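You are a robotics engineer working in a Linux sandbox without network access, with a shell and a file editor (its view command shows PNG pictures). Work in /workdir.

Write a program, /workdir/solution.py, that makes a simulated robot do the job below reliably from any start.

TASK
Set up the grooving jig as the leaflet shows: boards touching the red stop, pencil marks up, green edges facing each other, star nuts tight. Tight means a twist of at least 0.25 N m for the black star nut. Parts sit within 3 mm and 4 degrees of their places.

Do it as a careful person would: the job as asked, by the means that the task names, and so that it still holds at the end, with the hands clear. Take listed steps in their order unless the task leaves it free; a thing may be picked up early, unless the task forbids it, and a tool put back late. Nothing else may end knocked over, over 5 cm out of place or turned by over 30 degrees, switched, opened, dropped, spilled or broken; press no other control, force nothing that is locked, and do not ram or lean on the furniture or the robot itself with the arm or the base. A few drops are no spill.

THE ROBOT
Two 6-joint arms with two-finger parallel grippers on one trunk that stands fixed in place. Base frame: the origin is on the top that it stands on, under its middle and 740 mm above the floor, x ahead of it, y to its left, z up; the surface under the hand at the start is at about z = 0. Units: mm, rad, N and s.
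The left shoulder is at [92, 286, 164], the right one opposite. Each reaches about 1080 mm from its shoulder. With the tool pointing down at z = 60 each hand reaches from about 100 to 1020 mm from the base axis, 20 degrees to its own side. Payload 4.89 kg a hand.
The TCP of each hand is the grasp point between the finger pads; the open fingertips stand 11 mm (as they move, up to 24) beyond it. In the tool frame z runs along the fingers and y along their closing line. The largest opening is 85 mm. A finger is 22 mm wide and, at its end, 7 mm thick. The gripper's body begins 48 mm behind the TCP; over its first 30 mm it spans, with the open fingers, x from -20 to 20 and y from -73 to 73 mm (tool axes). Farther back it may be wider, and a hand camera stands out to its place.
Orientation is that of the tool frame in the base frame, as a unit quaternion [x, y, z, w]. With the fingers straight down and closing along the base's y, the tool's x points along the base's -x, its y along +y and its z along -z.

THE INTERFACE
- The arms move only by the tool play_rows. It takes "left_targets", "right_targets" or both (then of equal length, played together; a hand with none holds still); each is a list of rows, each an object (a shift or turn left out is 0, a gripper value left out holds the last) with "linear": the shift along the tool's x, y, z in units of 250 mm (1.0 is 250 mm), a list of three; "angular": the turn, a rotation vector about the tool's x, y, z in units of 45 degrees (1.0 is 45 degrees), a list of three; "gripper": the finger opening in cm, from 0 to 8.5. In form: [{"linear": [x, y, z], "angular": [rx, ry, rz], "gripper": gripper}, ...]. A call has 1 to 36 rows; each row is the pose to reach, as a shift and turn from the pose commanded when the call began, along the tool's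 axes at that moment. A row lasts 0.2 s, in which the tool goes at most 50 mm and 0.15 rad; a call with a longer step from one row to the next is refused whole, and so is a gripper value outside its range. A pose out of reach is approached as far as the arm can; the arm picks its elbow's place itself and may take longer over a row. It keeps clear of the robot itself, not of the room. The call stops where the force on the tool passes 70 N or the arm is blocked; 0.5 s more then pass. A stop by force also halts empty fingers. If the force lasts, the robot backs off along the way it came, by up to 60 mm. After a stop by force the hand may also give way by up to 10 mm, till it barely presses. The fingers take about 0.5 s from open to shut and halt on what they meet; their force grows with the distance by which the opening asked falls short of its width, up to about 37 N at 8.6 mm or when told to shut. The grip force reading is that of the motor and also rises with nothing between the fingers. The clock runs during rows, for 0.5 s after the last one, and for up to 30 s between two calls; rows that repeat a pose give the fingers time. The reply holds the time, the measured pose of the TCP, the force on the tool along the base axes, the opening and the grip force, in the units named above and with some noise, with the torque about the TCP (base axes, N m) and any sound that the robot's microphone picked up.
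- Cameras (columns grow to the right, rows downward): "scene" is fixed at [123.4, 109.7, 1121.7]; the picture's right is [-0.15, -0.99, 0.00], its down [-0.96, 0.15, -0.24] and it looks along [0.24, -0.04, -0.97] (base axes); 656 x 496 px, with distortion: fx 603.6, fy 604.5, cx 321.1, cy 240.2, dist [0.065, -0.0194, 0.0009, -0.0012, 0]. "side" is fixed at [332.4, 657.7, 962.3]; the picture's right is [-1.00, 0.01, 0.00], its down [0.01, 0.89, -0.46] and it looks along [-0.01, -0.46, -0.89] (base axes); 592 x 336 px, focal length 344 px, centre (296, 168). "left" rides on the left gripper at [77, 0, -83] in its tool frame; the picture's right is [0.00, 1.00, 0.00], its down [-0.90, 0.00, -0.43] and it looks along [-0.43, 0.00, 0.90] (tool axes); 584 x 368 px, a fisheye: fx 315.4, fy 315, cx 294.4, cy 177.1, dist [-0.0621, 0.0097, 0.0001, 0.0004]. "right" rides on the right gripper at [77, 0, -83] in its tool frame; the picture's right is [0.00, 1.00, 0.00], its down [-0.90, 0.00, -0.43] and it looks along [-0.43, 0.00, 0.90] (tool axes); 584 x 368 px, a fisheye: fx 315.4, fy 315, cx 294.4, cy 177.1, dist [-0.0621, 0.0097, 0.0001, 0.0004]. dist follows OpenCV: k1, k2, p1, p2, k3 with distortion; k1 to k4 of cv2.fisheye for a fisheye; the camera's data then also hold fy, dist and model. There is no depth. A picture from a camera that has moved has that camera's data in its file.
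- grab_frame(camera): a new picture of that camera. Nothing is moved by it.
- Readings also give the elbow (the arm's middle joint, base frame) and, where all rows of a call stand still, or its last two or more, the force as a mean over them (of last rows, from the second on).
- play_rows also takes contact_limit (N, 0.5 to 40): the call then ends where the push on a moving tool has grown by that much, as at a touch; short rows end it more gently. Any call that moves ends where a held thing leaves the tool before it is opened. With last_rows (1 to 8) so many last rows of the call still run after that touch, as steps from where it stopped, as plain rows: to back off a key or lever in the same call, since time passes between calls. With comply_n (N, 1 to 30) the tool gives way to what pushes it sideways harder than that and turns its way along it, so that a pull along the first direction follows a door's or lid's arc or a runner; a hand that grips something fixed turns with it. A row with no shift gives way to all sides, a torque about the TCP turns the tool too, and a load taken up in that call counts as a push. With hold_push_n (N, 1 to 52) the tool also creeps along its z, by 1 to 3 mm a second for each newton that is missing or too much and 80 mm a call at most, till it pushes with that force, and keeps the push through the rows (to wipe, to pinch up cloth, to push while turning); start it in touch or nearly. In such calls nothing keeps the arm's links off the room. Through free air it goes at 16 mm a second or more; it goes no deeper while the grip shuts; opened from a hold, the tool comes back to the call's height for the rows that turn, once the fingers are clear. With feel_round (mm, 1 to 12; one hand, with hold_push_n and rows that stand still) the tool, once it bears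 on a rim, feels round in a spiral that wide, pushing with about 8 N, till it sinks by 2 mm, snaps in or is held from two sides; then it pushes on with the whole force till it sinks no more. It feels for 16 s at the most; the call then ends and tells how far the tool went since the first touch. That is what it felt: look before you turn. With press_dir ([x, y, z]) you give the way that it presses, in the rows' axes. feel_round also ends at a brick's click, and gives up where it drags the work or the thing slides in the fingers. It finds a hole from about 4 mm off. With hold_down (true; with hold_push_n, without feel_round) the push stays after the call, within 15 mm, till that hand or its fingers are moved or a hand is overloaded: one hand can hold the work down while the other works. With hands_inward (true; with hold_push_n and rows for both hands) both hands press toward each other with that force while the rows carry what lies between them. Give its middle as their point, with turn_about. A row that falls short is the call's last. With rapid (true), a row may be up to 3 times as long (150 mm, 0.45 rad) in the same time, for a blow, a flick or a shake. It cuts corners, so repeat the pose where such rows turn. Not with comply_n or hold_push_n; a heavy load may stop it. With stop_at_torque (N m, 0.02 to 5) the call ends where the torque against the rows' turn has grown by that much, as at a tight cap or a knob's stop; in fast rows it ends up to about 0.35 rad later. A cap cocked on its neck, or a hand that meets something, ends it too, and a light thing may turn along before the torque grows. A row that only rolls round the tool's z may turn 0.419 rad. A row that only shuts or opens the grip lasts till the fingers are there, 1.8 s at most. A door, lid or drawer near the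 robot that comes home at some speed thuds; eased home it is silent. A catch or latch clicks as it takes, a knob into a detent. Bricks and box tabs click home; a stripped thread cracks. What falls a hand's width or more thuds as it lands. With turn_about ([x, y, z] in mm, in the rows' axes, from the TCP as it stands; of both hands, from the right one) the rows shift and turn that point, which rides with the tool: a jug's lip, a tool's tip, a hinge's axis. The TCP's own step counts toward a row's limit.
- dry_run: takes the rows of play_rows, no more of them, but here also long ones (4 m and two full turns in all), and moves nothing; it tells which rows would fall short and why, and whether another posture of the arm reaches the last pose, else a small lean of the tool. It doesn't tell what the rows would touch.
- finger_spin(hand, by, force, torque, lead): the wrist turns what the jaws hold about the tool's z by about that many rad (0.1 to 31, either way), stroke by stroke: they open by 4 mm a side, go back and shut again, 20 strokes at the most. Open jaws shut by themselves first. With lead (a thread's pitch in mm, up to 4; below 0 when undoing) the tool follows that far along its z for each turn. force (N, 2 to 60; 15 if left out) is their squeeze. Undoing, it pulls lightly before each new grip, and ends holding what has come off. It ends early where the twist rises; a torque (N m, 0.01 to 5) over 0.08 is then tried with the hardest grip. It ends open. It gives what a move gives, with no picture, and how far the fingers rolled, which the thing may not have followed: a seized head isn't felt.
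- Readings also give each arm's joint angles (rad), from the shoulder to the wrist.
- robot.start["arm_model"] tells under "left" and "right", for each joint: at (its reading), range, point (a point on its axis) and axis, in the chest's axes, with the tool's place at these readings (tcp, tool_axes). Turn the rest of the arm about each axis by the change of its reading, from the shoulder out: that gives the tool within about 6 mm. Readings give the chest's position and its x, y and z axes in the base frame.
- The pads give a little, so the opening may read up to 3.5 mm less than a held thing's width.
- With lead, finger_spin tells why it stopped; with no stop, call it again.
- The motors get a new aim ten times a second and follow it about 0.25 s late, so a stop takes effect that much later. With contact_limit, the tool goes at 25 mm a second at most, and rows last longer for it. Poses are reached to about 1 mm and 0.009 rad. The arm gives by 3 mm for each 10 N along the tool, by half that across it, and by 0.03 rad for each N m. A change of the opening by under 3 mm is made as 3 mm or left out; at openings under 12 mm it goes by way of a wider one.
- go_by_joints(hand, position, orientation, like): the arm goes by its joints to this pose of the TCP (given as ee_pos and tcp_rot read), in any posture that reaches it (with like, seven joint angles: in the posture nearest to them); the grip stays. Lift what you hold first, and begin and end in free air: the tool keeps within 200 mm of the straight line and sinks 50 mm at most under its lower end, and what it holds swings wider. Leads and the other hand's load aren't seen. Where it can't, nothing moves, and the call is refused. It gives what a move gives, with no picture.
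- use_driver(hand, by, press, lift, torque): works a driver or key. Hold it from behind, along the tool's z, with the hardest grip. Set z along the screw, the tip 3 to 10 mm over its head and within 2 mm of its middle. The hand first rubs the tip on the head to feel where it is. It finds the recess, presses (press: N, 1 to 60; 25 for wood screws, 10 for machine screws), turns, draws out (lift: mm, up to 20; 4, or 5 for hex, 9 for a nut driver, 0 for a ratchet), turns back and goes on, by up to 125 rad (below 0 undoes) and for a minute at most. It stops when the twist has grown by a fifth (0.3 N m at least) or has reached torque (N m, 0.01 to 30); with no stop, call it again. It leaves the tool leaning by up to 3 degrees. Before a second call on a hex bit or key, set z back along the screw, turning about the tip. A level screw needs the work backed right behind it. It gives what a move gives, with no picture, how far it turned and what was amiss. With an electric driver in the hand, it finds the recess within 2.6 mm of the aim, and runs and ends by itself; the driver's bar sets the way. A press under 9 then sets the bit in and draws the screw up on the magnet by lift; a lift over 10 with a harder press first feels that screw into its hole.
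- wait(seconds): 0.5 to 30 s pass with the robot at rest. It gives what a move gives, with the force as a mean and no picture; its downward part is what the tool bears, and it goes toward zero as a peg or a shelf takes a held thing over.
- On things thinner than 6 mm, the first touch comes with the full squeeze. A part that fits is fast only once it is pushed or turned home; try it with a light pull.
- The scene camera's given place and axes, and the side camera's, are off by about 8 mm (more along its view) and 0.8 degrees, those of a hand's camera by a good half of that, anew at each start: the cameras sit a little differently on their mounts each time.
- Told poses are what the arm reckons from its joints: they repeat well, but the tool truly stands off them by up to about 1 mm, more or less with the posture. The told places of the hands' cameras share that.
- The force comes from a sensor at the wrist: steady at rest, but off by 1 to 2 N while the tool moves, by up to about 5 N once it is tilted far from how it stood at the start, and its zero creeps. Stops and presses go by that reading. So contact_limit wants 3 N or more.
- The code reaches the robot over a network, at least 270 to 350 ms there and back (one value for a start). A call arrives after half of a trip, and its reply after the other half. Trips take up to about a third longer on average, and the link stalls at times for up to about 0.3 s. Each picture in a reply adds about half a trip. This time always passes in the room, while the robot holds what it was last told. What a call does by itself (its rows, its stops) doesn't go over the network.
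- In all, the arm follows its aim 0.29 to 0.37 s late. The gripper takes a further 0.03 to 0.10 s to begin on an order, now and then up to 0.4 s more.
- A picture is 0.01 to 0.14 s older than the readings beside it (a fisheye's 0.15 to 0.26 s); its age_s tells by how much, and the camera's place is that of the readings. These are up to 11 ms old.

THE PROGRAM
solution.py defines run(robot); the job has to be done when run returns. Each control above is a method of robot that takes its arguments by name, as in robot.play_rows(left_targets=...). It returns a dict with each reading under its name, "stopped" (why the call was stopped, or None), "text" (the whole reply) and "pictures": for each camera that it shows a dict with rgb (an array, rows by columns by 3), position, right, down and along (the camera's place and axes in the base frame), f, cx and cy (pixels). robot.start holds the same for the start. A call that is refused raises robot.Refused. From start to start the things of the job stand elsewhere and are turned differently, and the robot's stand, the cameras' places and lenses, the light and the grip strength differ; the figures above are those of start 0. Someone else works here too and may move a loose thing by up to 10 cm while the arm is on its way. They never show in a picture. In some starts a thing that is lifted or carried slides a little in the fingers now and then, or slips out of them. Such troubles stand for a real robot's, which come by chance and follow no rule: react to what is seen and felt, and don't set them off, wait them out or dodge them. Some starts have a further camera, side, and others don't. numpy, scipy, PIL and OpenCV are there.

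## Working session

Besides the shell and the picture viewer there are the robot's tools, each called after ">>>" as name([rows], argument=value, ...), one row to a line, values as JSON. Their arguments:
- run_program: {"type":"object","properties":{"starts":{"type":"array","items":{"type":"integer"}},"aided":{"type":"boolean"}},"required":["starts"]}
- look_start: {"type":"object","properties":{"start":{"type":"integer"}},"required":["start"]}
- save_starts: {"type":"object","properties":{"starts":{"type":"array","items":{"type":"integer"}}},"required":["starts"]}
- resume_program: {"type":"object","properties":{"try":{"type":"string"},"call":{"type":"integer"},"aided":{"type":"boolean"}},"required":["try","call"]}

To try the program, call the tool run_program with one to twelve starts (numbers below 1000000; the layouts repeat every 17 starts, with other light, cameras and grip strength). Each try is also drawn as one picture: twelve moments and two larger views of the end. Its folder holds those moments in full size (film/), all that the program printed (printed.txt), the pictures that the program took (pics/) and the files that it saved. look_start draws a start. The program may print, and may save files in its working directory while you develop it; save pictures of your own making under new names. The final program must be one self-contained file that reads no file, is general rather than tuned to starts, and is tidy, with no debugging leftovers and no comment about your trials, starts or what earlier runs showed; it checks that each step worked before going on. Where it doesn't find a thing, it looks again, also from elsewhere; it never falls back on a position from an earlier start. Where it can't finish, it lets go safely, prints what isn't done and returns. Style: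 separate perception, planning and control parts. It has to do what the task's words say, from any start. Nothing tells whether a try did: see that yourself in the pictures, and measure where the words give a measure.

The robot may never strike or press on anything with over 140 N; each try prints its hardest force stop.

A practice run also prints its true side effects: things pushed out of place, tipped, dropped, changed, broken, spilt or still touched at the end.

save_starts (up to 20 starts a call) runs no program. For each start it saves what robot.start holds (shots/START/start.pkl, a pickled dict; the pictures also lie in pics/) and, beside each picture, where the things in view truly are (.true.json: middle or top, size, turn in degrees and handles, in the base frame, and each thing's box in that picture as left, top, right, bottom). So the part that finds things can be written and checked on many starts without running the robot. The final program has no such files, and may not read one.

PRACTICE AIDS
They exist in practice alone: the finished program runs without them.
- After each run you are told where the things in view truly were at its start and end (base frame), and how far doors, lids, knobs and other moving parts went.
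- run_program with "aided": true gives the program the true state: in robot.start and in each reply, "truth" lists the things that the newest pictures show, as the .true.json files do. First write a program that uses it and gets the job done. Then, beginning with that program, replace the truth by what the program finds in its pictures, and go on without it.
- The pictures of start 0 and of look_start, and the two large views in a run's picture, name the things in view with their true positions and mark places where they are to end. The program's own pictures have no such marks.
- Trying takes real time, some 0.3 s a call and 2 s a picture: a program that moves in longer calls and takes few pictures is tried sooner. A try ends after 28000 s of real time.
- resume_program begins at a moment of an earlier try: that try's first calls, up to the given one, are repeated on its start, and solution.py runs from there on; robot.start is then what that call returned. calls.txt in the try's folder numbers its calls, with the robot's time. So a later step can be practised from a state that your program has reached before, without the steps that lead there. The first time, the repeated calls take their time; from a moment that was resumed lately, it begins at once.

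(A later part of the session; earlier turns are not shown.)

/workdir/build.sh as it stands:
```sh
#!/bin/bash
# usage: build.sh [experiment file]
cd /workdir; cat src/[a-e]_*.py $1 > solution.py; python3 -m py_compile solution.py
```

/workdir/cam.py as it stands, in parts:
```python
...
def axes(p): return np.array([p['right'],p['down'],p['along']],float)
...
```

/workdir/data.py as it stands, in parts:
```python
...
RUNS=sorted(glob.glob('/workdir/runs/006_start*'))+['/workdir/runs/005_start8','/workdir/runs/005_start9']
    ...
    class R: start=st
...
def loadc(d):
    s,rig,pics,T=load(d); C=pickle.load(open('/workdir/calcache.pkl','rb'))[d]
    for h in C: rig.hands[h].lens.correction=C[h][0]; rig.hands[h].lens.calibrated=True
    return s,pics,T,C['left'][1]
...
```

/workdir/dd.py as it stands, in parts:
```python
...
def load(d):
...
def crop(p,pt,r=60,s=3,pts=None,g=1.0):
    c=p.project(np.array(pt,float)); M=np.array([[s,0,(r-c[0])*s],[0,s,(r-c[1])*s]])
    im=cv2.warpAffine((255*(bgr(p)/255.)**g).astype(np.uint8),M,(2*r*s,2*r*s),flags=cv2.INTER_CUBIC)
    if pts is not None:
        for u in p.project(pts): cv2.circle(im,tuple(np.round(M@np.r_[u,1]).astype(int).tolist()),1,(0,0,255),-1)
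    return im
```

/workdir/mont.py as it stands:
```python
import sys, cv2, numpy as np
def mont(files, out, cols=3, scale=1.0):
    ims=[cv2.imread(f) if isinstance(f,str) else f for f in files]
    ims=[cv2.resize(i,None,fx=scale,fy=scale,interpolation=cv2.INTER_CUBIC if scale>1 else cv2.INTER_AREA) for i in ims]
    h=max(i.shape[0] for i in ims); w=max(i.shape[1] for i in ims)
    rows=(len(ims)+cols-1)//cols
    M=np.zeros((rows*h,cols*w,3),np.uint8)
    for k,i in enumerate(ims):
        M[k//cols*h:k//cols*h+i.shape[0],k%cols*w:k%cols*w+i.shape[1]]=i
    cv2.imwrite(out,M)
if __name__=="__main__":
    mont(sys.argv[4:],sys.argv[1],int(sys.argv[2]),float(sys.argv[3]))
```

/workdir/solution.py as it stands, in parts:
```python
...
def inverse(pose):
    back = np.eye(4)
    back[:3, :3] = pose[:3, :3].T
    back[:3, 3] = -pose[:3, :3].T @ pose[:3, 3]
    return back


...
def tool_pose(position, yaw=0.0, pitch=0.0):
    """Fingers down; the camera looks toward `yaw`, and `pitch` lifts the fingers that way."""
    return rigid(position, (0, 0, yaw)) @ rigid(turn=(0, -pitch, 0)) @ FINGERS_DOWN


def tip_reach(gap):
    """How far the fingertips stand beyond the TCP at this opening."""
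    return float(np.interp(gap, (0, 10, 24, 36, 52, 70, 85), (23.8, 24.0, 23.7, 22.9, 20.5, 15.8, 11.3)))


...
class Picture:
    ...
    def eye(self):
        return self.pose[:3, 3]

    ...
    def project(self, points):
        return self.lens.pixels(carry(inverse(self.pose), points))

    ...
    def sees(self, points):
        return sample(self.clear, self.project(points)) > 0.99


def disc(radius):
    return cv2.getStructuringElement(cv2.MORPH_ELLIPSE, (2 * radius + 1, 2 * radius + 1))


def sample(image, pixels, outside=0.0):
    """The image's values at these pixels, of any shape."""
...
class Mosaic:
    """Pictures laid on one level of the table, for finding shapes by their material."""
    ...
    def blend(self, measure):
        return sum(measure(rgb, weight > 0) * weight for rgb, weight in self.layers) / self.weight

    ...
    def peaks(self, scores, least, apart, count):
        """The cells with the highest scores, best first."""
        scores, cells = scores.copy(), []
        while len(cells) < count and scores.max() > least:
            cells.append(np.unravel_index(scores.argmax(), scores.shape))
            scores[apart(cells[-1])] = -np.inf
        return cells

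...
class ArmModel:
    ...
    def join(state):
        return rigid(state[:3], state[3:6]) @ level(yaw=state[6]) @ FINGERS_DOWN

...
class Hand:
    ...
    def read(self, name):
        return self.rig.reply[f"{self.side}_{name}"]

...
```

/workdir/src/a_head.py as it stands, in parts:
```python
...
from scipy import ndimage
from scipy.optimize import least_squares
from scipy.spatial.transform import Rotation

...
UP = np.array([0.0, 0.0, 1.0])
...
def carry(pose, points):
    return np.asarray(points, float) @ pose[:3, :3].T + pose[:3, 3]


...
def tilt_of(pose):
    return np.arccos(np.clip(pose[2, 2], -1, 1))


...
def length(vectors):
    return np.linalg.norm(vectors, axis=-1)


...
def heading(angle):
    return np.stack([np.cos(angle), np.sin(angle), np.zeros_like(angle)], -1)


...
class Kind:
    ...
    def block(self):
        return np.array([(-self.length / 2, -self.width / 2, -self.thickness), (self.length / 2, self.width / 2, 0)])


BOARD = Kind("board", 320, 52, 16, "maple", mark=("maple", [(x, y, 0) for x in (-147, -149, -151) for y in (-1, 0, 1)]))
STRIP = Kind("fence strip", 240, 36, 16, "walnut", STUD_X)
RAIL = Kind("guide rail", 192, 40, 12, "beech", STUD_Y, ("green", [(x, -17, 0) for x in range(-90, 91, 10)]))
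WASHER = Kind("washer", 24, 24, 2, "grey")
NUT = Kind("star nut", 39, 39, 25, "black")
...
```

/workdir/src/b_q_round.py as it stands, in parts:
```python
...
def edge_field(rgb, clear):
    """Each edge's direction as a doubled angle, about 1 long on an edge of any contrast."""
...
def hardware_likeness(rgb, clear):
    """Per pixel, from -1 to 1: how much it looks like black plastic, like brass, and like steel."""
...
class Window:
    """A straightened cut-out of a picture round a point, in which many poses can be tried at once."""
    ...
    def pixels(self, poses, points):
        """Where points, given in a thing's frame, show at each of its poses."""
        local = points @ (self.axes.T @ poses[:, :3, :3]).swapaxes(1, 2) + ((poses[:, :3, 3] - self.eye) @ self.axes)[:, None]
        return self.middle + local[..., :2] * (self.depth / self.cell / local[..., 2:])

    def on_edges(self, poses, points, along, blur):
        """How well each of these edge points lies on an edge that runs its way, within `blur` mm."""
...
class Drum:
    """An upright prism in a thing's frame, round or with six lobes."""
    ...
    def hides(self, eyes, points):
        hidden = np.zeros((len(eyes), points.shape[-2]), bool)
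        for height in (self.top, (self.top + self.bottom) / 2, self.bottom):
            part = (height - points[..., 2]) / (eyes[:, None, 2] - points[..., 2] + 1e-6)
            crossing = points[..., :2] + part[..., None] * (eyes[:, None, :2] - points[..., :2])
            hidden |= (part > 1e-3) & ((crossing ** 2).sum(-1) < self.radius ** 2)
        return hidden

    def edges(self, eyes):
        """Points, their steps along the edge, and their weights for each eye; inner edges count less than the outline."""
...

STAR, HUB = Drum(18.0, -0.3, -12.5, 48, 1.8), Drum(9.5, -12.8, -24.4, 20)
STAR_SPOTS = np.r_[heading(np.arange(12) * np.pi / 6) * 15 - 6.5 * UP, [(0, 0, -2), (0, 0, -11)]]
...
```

View /workdir/runs/007_start4/film.png

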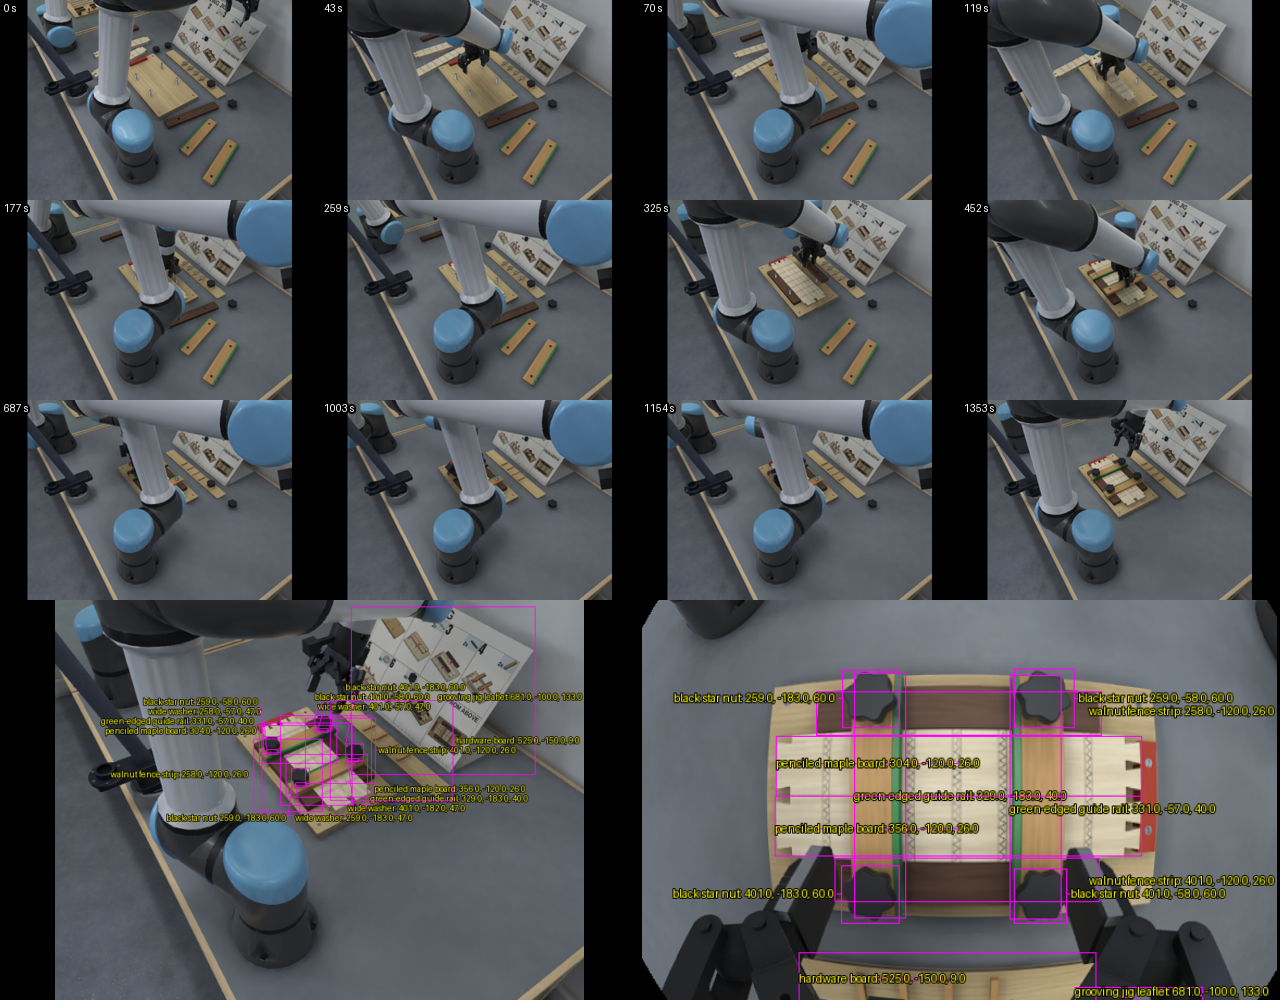

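```bash
cd /workdir && cp -r src src_ctx2 && python3 - <<'E'
s=open('src/b_q_round.py').read()
i=s.index('STAR, HUB = Drum')
new='''STAR, HUB, WASHER_RIM = Drum(18.0, -0.3, -12.5, 48, 1.8), Drum(9.5, -12.8, -24.4, 20), Drum(12.0, 0, -2, 32)
WASHER_HOLE = Drum(4.3, 0, -2, 12)
STAR_SPOTS = np.r_[heading(np.arange(12) * np.pi / 6) * 15 - 6.5 * UP, [(0, 0, -2), (0, 0, -11)]]
HUB_SPOTS = np.concatenate([heading(np.arange(6) * np.pi / 3) * 7 - depth * UP for depth in (17, 22.5)])
WASHER_SPOTS = heading(np.arange(12) * np.pi / 6) * 9


def eyes_in(window, poses):
    return ((window.eye - poses[:, :3, 3])[:, None] @ poses[:, :3, :3])[:, 0]


def nut_score(window, poses, blur):
    """About 1 where a nut at this pose explains the picture, about 0 where there is none."""
    eyes, outline = eyes_in(window, poses), 0.0
    for drum, other in ((STAR, HUB), (HUB, STAR)):
        for points, along, weights in drum.edges(eyes):
            outline = outline + (weights * ~other.hides(eyes, points) * window.on_edges(poses, points, along, blur)).sum(1)
    plastic = sample(window.materials, window.pixels(poses, STAR_SPOTS))[..., 0]
    plastic = np.where(HUB.hides(eyes, STAR_SPOTS), 0.5, plastic).mean(1)
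    brass = (sample(window.materials, window.pixels(poses, HUB_SPOTS))[..., 1] * ~STAR.hides(eyes, HUB_SPOTS)).mean(1)
    return outline / 130 + 0.3 * plastic + 0.3 * brass


def washer_score(window, poses, blur):
    """The same for a washer."""
    outline = window.on_edges(poses, WASHER_HOLE.ring, WASHER_HOLE.along, blur).sum(1)
    for points, along, weights in WASHER_RIM.edges(eyes_in(window, poses)):
        outline = outline + (weights * window.on_edges(poses, points, along, blur)).sum(1)
    return outline / 100 + 0.3 * sample(window.materials, window.pixels(poses, WASHER_SPOTS))[..., 2].mean(1)


def jitter(chance, poses, shift, turn, pivot):
    """The poses, each shifted along the base's axes and turned about its own axes through `pivot`, at random."""
    moved = poses.copy()
    moved[:, :3, :3] = poses[:, :3, :3] @ Rotation.from_rotvec(chance.normal(0, turn, (len(poses), 3))).as_matrix()
    moved[:, :3, 3] += (poses[:, :3, :3] - moved[:, :3, :3]) @ pivot + chance.normal(0, shift, (len(poses), 3))
    return moved


CLIMB_STAGES = [(100, 2.0, 2.0, 0.16), (40, 1.2, 1.2, 0.1), (12, 0.7, 0.7, 0.06), (4, 0.4, 0.35, 0.03), (1, 0.2, 0.15, 0.012)]


def climb(kind, pictures, seeds, doubt):
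    """Lets the best seed poses climb the kind's score, less their `doubt`, by random steps that get finer.

    Returns the best pose and its score."""
    windows = [Window(picture, (seeds[:, :3] @ np.r_[kind.middle, 1]).mean(0), 48) for picture in pictures]
    measure = nut_score if kind is NUT else washer_score

    def score(poses, blur):
        return np.mean([measure(window, poses, blur) for window in windows], 0) - doubt(poses)

    chance, poses = np.random.default_rng(0), seeds
    for kept, blur, shift, turn in CLIMB_STAGES:
        poses = poses[np.argsort(-score(poses, blur))[:kept]]
        count = max(400 // len(poses), 8)
        for _ in range(3):
            tries = jitter(chance, np.repeat(poses, count, 0), shift, turn, kind.middle).reshape(len(poses), count, 4, 4)
            tries[:, 0] = poses
            scores = score(tries.reshape(-1, 4, 4), blur).reshape(len(poses), count)
            poses = tries[np.arange(len(poses)), scores.argmax(1)]
    return poses[0], scores.max()


def fit_round(kind, pictures, near):
    """The pose of the nut or washer that lies within some 10 mm of `near`, in any position, and how well it shows."""
    chance = np.random.default_rng(0)
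    tilts = np.r_[abs(chance.normal(0, 12, 1200)), chance.uniform(20, 60, 1600), chance.uniform(60, 180, 1200)]
    tilts = np.radians(tilts if kind is NUT else tilts[:1500])
    ways, spins = chance.uniform(0, 2 * np.pi, (2, len(tilts)))
    seeds = np.tile(np.eye(4), (len(tilts), 1, 1))
    seeds[:, :3, :3] = Rotation.from_euler("ZYZ", np.c_[ways, tilts, spins]).as_matrix()
    seeds[:, :3, 3] = near + chance.normal(0, 4.5, (len(seeds), 3)) - seeds[:, :3, :3] @ kind.middle
    return climb(kind, pictures, seeds, lambda poses: 0.03 * np.minimum(1 - abs(poses[:, 2, 2]), 0.01) / 0.01)


def refit_round(kind, pictures, guess, axes, spreads):
    """The same near a known pose; `spreads` tell how far it may shift along and lean toward the given axes."""
    chance, count = np.random.default_rng(0), 1500
    middle, spreads = carry(guess, kind.middle), np.array(spreads, float)
    seeds = np.tile(guess, (count, 1, 1))
    leans = np.cross(guess[:3, 2], chance.normal(0, spreads[3:], (count, 3)) @ axes.T)
    spins = chance.uniform(0, np.pi / 3, (count, 1)) * guess[:3, 2]
    seeds[:, :3, :3] = (Rotation.from_rotvec(leans) * Rotation.from_rotvec(spins)).as_matrix() @ guess[:3, :3]
    seeds[:, :3, 3] = middle + chance.normal(0, spreads[:3], (count, 3)) @ axes.T - seeds[:, :3, :3] @ kind.middle

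    def doubt(poses):
        off = np.c_[(poses[:, :3] @ np.r_[kind.middle, 1] - middle) @ axes, (poses[:, :3, 2] - guess[:3, 2]) @ axes]
        return 0.03 * (np.sqrt(1 + (2 * off / spreads) ** 2) - 1).sum(1)

    return climb(kind, pictures, seeds, doubt)


def ring_scores(mosaic, inner, outer, material):
    """At each cell: how well a round thing of this material, its rim between the two radii, shows there."""
    reach = np.arange(-int(outer / mosaic.cell) - 1, int(outer / mosaic.cell) + 2) * mosaic.cell
    down, across = np.meshgrid(reach, reach, indexing="ij")
    radius, angle = np.hypot(down, across), np.arctan2(down, across)
    band = np.clip(np.minimum(radius - inner, outer - radius) / mosaic.cell + 0.5, 0, 1) * mosaic.cell / (np.pi * (inner + outer))
    face = (radius < inner) & (radius > 5)

    def measure(rgb, seen):
        field = edge_field(rgb, cv2.erode(seen.astype(np.float32), disc(3)))
        rim = sum(cv2.filter2D(field[..., k], -1, band * wave(2 * angle)) for k, wave in enumerate((np.cos, np.sin)))
        return rim + 0.4 * cv2.filter2D(hardware_likeness(rgb, seen)[..., material], -1, face / face.sum())

    return mosaic.blend(measure)


def spot_round(kind, pictures, count, height=18.0, **region):
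    """Places that look like a nut or a washer, likeliest first."""
    mosaic = Mosaic(pictures, height, cell=2 if kind is NUT else 1.5, **region)
    scores = ring_scores(mosaic, 14, 23, 0) if kind is NUT else ring_scores(mosaic, 10, 14, 2)
    cells = mosaic.peaks(scores, 0.2, lambda cell: length(mosaic.points - mosaic.points[cell]) < 0.8 * kind.width, count)
    return [(mosaic.points[cell], scores[cell]) for cell in cells]
'''
open('src/b_q_round.py','w').write(s[:i]+new)
s=open('src/a_head.py').read()
s=s.replace("from scipy.optimize import least_squares\n","")
s=s.replace('''(self.length / 2, self.width / 2, 0)])
''','''(self.length / 2, self.width / 2, 0)])

    @property
    def middle(self):
        """The middle of what the fingers hold."""
        return -(6.5 if self is NUT else self.thickness / 2) * UP
''')
open('src/a_head.py','w').write(s)
E
./build.sh && cat > t_wash.py <<'E'
from data import *
import time,sys
from solution import *
for d in RUNS[int(sys.argv[1])::2]:
    s,pics,T,jig=loadc(d)
    W=[np.array(t['centre'],float) for t in T if t['name']=='wide washer']
    W=[w for k,w in enumerate(W) if all(length(w-u)>3 for u in W[:k])]
    ps=[p for p in pics if p.tag in('survey',)]
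    t=time.time(); C=spot_round(WASHER,ps,8,19,centre=(380,0),half=(280,640)); t=time.time()-t
    out=[]
    for c,sc in C:
        e=min(length(w[:2]-c[:2]) for w in W)
        vs=sorted([p for p in pics if p.sees(c)],key=lambda p:length(p.eye-c))[:3]
        pose,f=fit_round(WASHER,vs,c)
        w=min(W,key=lambda w:length(w-c))
        out.append('%.2f/%.2f'%(sc,f)+('*(%.1f z%.1f t%.0f)'%(length(pose[:2,3]-w[:2]),pose[2,3],np.degrees(tilt_of(pose))) if e<6 else ''))
    print(s,'%.1fs'%t,' '.join(out))
E
export OMP_NUM_THREADS=1; python3 t_wash.py 0 > /tmp/a.txt & python3 t_wash.py 1 > /tmp/b.txt; wait; cat /tmp/a.txt /tmp/b.txt
```

```text
1 0.8s 2.17/1.06*(0.9 z19.5 t2) 2.10/1.11*(0.8 z19.6 t1) 2.00/1.03*(0.9 z19.1 t2) 1.98/0.97*(1.1 z19.2 t2) 1.10/0.49 0.99/0.35 0.96/0.60 0.95/0.40
16 0.8s 2.15/0.87*(0.5 z19.4 t2) 2.11/0.96*(0.2 z19.2 t1) 2.10/1.00*(0.9 z19.7 t2) 1.82/0.85*(1.1 z20.2 t2) 1.04/0.31 0.97/0.61 0.92/0.51 0.90/0.64
32 0.8s 1.95/0.90*(0.5 z19.9 t1) 1.95/0.84*(0.6 z19.7 t3) 1.89/0.91*(0.4 z19.6 t2) 1.78/0.98*(0.2 z20.8 t1) 1.29/0.37 1.03/0.49 0.95/0.47 0.95/0.44
40 0.8s 2.25/1.10*(0.9 z19.5 t0) 2.12/1.08*(0.3 z20.0 t2) 1.94/1.13*(0.2 z19.6 t1) 1.93/1.15*(0.4 z20.4 t2) 1.24/0.50 1.03/0.50 1.02/0.43 0.99/0.50
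7 0.8s 2.18/0.82*(0.5 z19.4 t2) 2.14/0.99*(0.8 z20.4 t1) 2.06/0.96*(0.8 z19.8 t1) 1.99/0.94*(0.9 z19.3 t3) 0.92/0.44 0.92/0.45 0.92/0.43 0.91/0.48
9 0.6s 2.12/1.11*(0.5 z19.5 t1) 2.12/1.13*(0.8 z19.9 t2) 2.11/1.24*(0.6 z19.6 t1) 2.07/0.98*(0.5 z19.0 t1) 1.13/0.49 1.08/0.25 1.06/0.54 1.00/0.29
14 0.8s 2.06/1.07*(0.2 z19.6 t2) 2.03/1.25*(0.2 z19.9 t1) 2.01/1.13*(0.2 z19.7 t1) 1.91/0.98*(0.6 z19.2 t3) 1.04/0.51 1.03/0.61 1.01/0.49 0.95/0.53
3 0.8s 2.19/0.83*(0.8 z19.5 t2) 2.08/0.97*(0.5 z19.1 t2) 2.01/0.89*(0.5 z18.9 t1) 1.24/1.03*(0.7 z19.4 t2) 1.02/0.54 0.99/0.32 0.93/0.08 0.93/0.53
36 0.8s 2.21/0.90*(0.5 z19.5 t1) 2.15/0.94*(0.6 z19.1 t1) 1.97/1.17*(0.1 z19.3 t0) 1.07/0.49 0.96/0.49 0.89/0.51 0.87/0.45 0.86/1.02*(0.2 z19.0 t1)
51 0.7s 2.12/1.22*(0.5 z19.6 t2) 2.10/0.93*(0.4 z19.0 t3) 1.96/1.16*(0.4 z19.3 t1) 1.70/0.94*(0.4 z18.9 t3) 1.14/0.30 0.94/0.42 0.92/0.48 0.91/0.44
8 0.7s 2.00/1.02*(0.9 z18.7 t0) 1.90/0.92*(0.7 z19.2 t1) 1.88/1.14*(0.2 z19.3 t1) 1.69/0.92*(1.1 z18.1 t1) 1.18/0.58 1.17/0.50 0.92/0.52 0.91/0.52
```

```bash
cd /workdir && grep -n "" runs/007_start4/log.txt | sed -n '/INSPECT/,$p' | tail -175 | head -128 | cut -d: -f2- | cut -c1-170 | awk 'NR<22 || (NR>88)' 
```

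```text
  #384 t1005.0  l 2r  <258.40 -182.80 93.40 y-179.54 t179.84> F [ 0.4  1.2 -0.3] T [-0.17  0.06  0.02] gap 39.2 39.7 
  #385 t1006.4  l 2r  <258.40 -182.80 93.40 y-179.54 t179.84> F [ 0.3  1.2 -0.2] T [-0.17  0.04  0.01] gap 39.2 39.7 
  #386 t1007.8  l 2r  <257.10 -182.60 93.70 y179.89 t179.64> F [ 0.1  1.1 -0.8] T [-0.17  0.02  0.02] gap 39.2 39.9 
  #387 look left pic102 <257.33 -182.50 93.80 y179.88 t179.69>
  #388 t1010.0  l 7r {'contact_limit': 4} <259.00 -182.60 89.90 y-179.89 t179.53> F [3.2 2.2 0.6] T [-0.18 -0.05  0.06] gap 39.2 39.8 STOP stopped in row 5 (left hand): t
      TEXT left joints allow a turn about the tool's z of: [4.014, -1.92]
  #389 look left pic103 <258.82 -182.87 89.97 y-179.90 t179.55>
  #390 t1080.4 finger_spin l 0r {'by': 31, 'force': 15, 'torque': 0.4, 'lead': 1.25} <258.80 -182.70 86.30 y-28.85 t179.84> F [ 0.2  1.  -0.2] T [-0.15  0.    0.01] gap 5
      TEXT fingers rolled: 19.373 | strokes: 7
SPIN time_s: 1080.4
left_ee_pos: [258.8, -182.7, 86.3]
left_tcp_rot: [0.968, -0.249, -0.001, -0.001]
left_force: [0.2, 1.0, -0.2]
left_mean force: [0.13, 0.96, -0.36]
left_ft_torque: [-0.15, 0.0, 0.01]
left_finger_gap: 58.0
left_grip_force: 0.0
left_joint angles: [1.038, 0.469, 0.0, 1.679, 2.147, 1.571, -2.608]
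left_elbow: [152.0, 249.9, 543.0]
right_ee_pos: [299.1, -719.6, 399.6]
right_tcp_rot: [0.39, 0.921, 0.003, -0.002]
left_tcp_rot: [-0.39, 0.921, -0.001, -0.002]
left_force: [0.1, 0.8, -0.4]
left_mean force: [0.24, 0.73, -0.34]
left_ft_torque: [-0.13, 0.01, 0.01]
left_finger_gap: 84.8
left_grip_force: 0.1
left_joint angles: [-1.253, -0.298, 0.0, 1.688, 1.388, 1.573, -0.452]
left_elbow: [28.1, 298.8, 569.9]
right_ee_pos: [401.2, -182.5, 87.0]
right_tcp_rot: [0.937, 0.349, 0.004, 0.007]
right_force: [1.2, 0.2, 0.4]
right_mean force: [1.12, 0.19, 0.42]
right_ft_torque: [-0.03, 0.18, 0.03]
right_finger_gap: 58.0
right_grip_force: 0.0
right_joint angles: [0.288, 0.0, 0.0, 2.299, 2.307, 1.585, 2.717]
right_elbow: [58.0, -413.0, 589.1]
chest position: [-0.0, -0.0, 164.0]
chest axes: [[1.0, 0.0, 0.0], [0.0, 1.0, 0.0], [0.0, 0.0, 1.0]]
fingers rolled: 18.151
strokes: 7
  #416 look right pic113 <400.93 -182.57 87.04 y40.84 t179.18>
  #417 t1323.7 finger_spin r 0r {'by': 31, 'force': 15, 'torque': 0.4, 'lead': 1.25} <402.20 -182.60 84.80 y40.60 t179.33> F [ 1.2 -0.1  0.5] T [0.04 0.19 0.01] gap 58.0 
      TEXT fingers rolled: 15.708 | strokes: 6
SPIN time_s: 1323.7
left_ee_pos: [299.5, 720.2, 398.5]
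left_tcp_rot: [-0.39, 0.921, -0.001, -0.002]
left_force: [0.5, 0.8, -0.3]
left_mean force: [0.41, 0.78, -0.3]
left_ft_torque: [-0.13, 0.06, 0.01]
left_finger_gap: 84.8
left_grip_force: 0.1
left_joint angles: [-1.253, -0.298, 0.0, 1.688, 1.388, 1.573, -0.452]
left_elbow: [28.1, 298.8, 569.9]
right_ee_pos: [402.2, -182.6, 84.8]
right_tcp_rot: [0.938, 0.347, 0.003, 0.005]
right_force: [1.2, -0.1, 0.5]
right_mean force: [0.83, -0.09, 0.64]
right_ft_torque: [0.04, 0.19, 0.01]
right_finger_gap: 58.0
```

```bash
cd /workdir && cat > t_held.py <<'E'
from dd import *
from solution import *
import time
pics,T,_=load('007_start4')
ims=[]
for p in pics:
    if 21<p.gap<25: kind,depth=WASHER,4.5
    elif 36<p.gap<39.9 and p.n>70: kind,depth=NUT,13
    else: continue
    hold=tool_pose((0,0,tip_reach(kind.width)-depth))
    g=p.tool@inverse(hold); t=time.time()
    pose,sc=refit_round(kind,[p],g,p.tool[:3,:3],(2.5,0.4,1.5,0.12,0.02,0.1))
    r=inverse(p.tool)@pose; r0=inverse(hold)
    print(p.n,kind.name,'%.2f'%sc,carry(r,kind.middle)-carry(r0,kind.middle),np.degrees(r[:2,2]),'tool',p.tool[:3,3],'%.1fs'%(time.time()-t))
    ims.append(crop(p,carry(g,kind.middle),60,2,carry(pose,(STAR if kind is NUT else WASHER_RIM).ring),0.7))
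mont(ims,'v/a.png',8,0.7)
E
python3 t_held.py
```

```text
52 washer 0.80 [-0.61 -0.07 -0.15] [0.88 0.09] tool [523.98 -84.28  97.6 ] 0.1s
53 washer 0.89 [-0.78 -0.07  0.03] [ 0.42 -0.04] tool [258.23 -58.23  97.86] 0.1s
54 washer 0.94 [-1.1  -0.02  0.26] [ 0.71 -0.04] tool [258.63 -57.91  79.91] 0.1s
55 washer 0.78 [-1.07 -0.06 -0.06] [0.26 0.  ] tool [258.25 -57.73  70.47] 0.1s
59 washer 0.78 [-1.41 -0.08  0.07] [-0.09  0.11] tool [ 524.09 -128.01   97.28] 0.1s
60 washer 0.78 [-1.24 -0.07 -0.15] [ 0.93 -0.11] tool [400.89 -57.94  97.01] 0.1s
61 washer 0.84 [-1.35 -0.08  0.  ] [-0.47  0.06] tool [401.33 -58.42  79.33] 0.1s
62 washer 0.75 [-1.76 -0.1  -0.04] [-0.87  0.11] tool [400.13 -57.34  69.99] 0.1s
66 washer 0.76 [-0.43 -0.02 -0.02] [-0.92 -0.14] tool [ 524.6  -172.48   98.31] 0.1s
67 washer 0.93 [-0.52 -0.15 -0.06] [-0.19  0.08] tool [ 258.24 -182.43   96.63] 0.1s
68 washer 0.88 [-0.8  -0.05  0.12] [-0.44 -0.08] tool [ 259.09 -183.51   79.6 ] 0.1s
69 washer 0.77 [-0.9  -0.08  0.  ] [-0.96  0.07] tool [ 258.08 -183.18   70.99] 0.1s
73 washer 0.80 [-0.39 -0.03  0.13] [-0.95  0.19] tool [ 524.92 -216.23   98.12] 0.1s
74 washer 0.80 [-0.24 -0.07  0.04] [0.83 0.2 ] tool [ 401.93 -182.58   97.85] 0.1s
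75 washer 0.86 [-0.72 -0.03  0.45] [-0.98 -0.17] tool [ 401.76 -182.51   79.18] 0.1s
76 washer 0.80 [-0.63 -0.09 -0.15] [-1.41 -0.05] tool [ 400.76 -182.63   70.77] 0.1s
80 star nut 0.84 [ 0.54 -0.01  0.78] [-1.41 -0.1 ] tool [541.46  89.66 115.09] 0.4s
81 star nut 0.85 [ 0.11 -0.02  1.49] [-0.62 -0.01] tool [257.78 -56.16 111.78] 0.4s
82 star nut 0.77 [ 0.31 -0.02  1.2 ] [-0.96  0.06] tool [258.05 -57.62  94.67] 0.4s
83 star nut 0.76 [0.46 0.09 1.16] [-0.67  0.05] tool [258.99 -57.48  90.71] 0.4s
90 star nut 0.86 [-0.31 -0.06  1.64] [-0.34  0.28] tool [ 526.85 -275.87  124.48] 0.4s
91 star nut 0.82 [ 0.21 -0.02  0.77] [-1.54  0.13] tool [400.63 -57.2  111.62] 0.4s
92 star nut 0.69 [ 0.24 -0.04  0.83] [-0.85  0.22] tool [401.35 -58.44  93.74] 0.4s
93 star nut 0.77 [-0.07  0.04  1.39] [-0.93  0.  ] tool [401.15 -57.72  90.03] 0.4s
100 star nut 0.90 [ 0.24 -0.01  0.38] [-2.21 -0.02] tool [467.58  94.81 114.97] 0.4s
101 star nut 0.89 [ 0.   -0.03  0.87] [-1.05 -0.  ] tool [ 258.61 -182.85  113.22] 0.4s
102 star nut 0.79 [ 0.51 -0.02  0.37] [-0.4  -0.02] tool [ 257.33 -182.5    93.8 ] 0.4s
103 star nut 0.74 [0.34 0.   0.61] [-1.16  0.06] tool [ 258.82 -182.87   89.97] 0.4s
109 star nut 0.93 [-0.23 -0.12  1.94] [-0.46 -0.13] tool [ 525.49 -410.98  115.02] 0.4s
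110 star nut 0.83 [-0.21 -0.03  1.99] [-0.47  0.17] tool [ 401.42 -183.12  112.  ] 0.4s
111 star nut 0.70 [ 0.21 -0.04  1.37] [-1.1   0.07] tool [ 400.8  -182.85   93.53] 0.4s
112 star nut 0.72 [ 0.32 -0.01  1.35] [-0.44 -0.22] tool [ 401.27 -182.71   90.6 ] 0.4s
```

View /workdir/v/a.png

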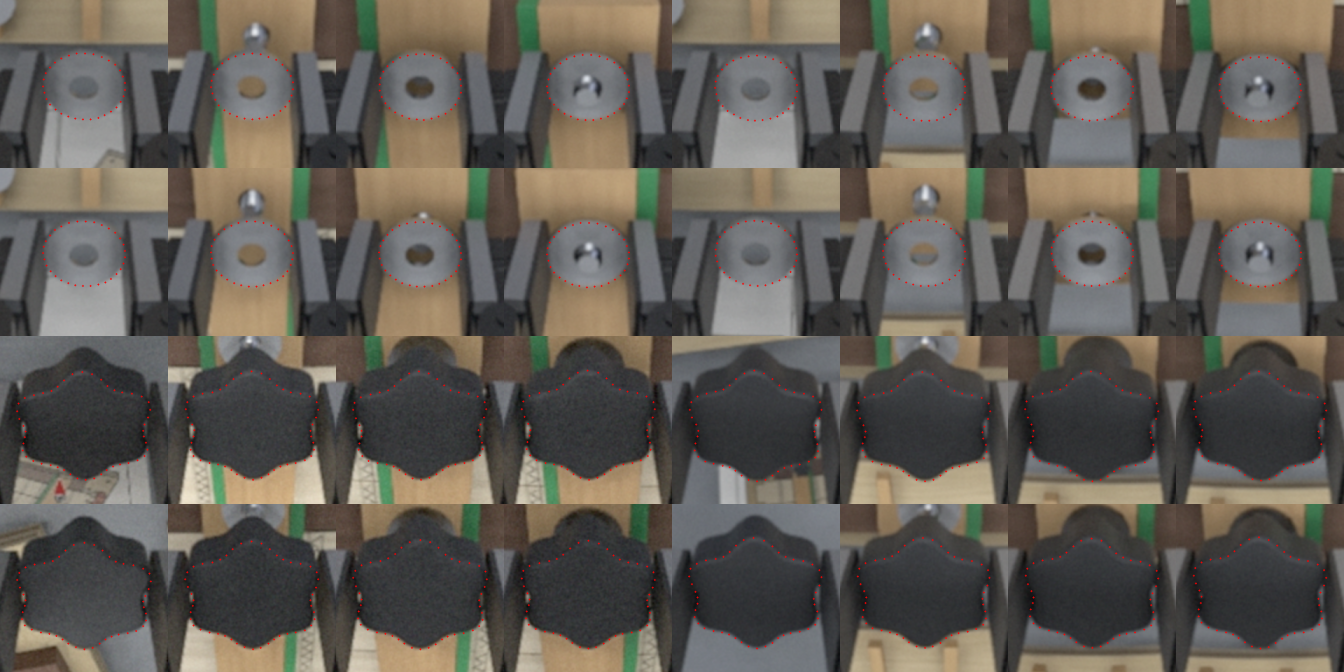

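```bash
cd /workdir && cat > /tmp/t.py <<'E'
import sys; sys.path.insert(0,'/workdir')
from data import *
from solution import *
import cv2
from mont import mont
s,pics,T,jig=loadc('/workdir/runs/005_start9')
print(jig[:3,3])
ims=[]
pt=np.array([60,0,40.])
vs=sorted([p for p in pics if p.sees(pt)],key=lambda p:length(p.eye-pt))
print([(p.tag,p.eye.round()) for p in vs[:8]])
for p in vs[:3]:
    im=np.ascontiguousarray(p.raw[:,:,::-1].astype(np.uint8))
    for x in (0,50,100,150):
        for y in (-100,-50,0,50,100):
            u=p.project(np.array([x,y,0.])); cv2.circle(im,(int(u[0]),int(u[1])),2,(0,0,255) if x else (0,255,0),-1)
    ims.append(im)
ims.append(cv2.resize(cv2.imread('/workdir/shots/9/pics/000_scene.png'),(487,368)))
mont(ims,'/workdir/v/a.png',2)
E
python3 /tmp/t.py; ls shots/9/pics
```

```text
[229.27  -19.655  18.171]
[('cal', array([225.,  29., 171.])), ('cal', array([227.,  36., 177.])), ('cal', array([224., -69., 171.])), ('cal', array([222., -75., 178.])), ('cal', array([226.,  78., 242.])), ('cal', array([226.,  86., 247.])), ('cal', array([ 225., -119.,  242.])), ('cal', array([ 224., -125.,  247.]))]
000_left.json
000_left.png
000_left.true.json
000_right.json
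000_right.png
000_right.true.json
000_scene.json
000_scene.png
000_scene.true.json
000_side.json
000_side.png
000_side.true.json
```

View /workdir/v/a.png

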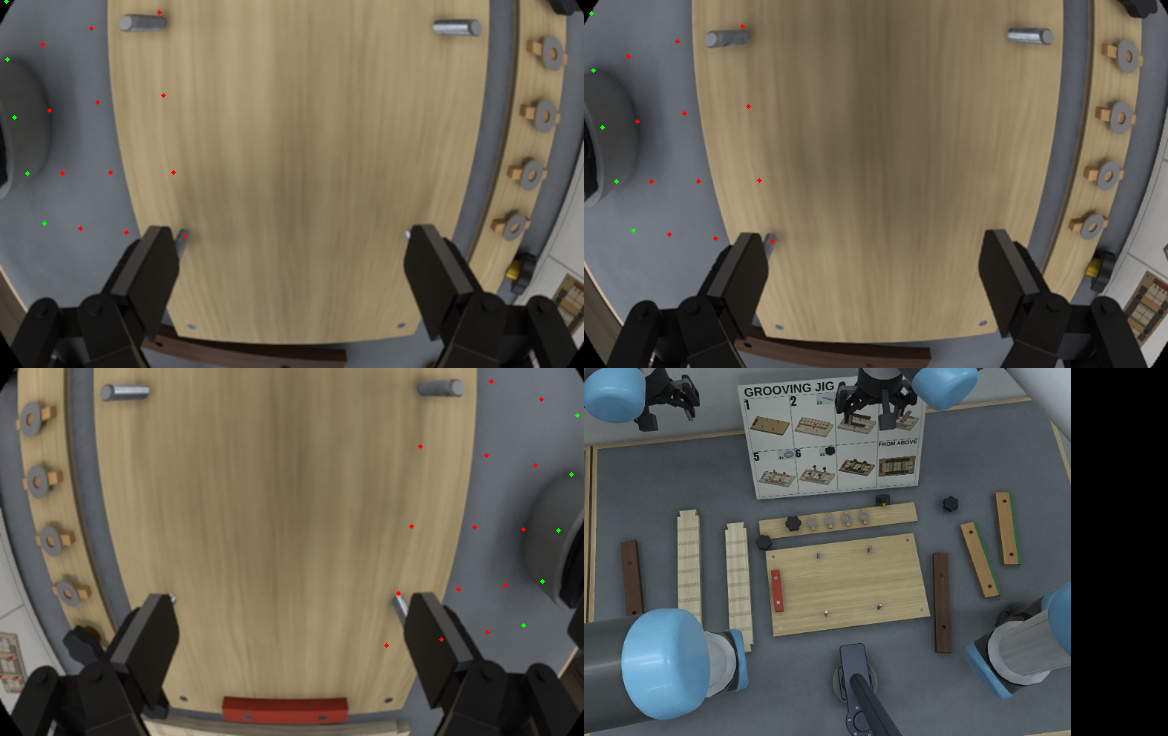

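```bash
cd /workdir && cat > /tmp/t.py <<'E'
import sys; sys.path.insert(0,'/workdir')
from data import *
from solution import *
import cv2,json
from mont import mont
ims=[]
def draw(im,proj,sc):
    for z,col in((100,(0,255,0)),(150,(0,255,255)),(200,(0,0,255))):
        for x in (0,50,100,150):
            for y in (-30,30):
                u=proj(np.array([x,y,z],float))*sc; cv2.circle(im,(int(u[0]),int(u[1])),2,col,-1)
    return im
for s,cam in ((9,'scene'),(9,'side'),(0,'side'),(4,'scene'),(14,'scene'),(14,'side')):
    st=pickle.load(open(f'/workdir/shots/{s}/start.pkl','rb'))
    if cam not in st['pictures']: continue
    d=st['pictures'][cam]; R=np.array([d['right'],d['down'],d['along']]); print(s,cam,d['position'])
    def proj(p):
        q=R@(p-np.array(d['position'])); return np.array([d['cx'],d['cy']])+d['f']*q[:2]/q[2]
    im=cv2.resize((255*(np.asarray(d['rgb'])[:,:,::-1]/255.)**0.7).astype(np.uint8),None,fx=2,fy=2,interpolation=cv2.INTER_CUBIC); draw(im,proj,2)
    c=(proj(np.array([60,0,130.]))*2).astype(int); im=np.pad(im,((400,400),(400,400),(0,0)))
    ims.append(im[c[1]+220:c[1]+580,c[0]+220:c[0]+580])
mont(ims,'/workdir/v/a.png',3)
E
python3 /tmp/t.py
```

```text
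9 scene [ -50.4   77.4 1138.8]
9 side [ 224.1 -860.  1202.8]
0 side [332.4 657.7 962.3]
4 scene [-102.5 -783.5  777.4]
14 scene [ -41.7  323.8 1134.9]
14 side [ 560.9 1013.5 1222.2]
```

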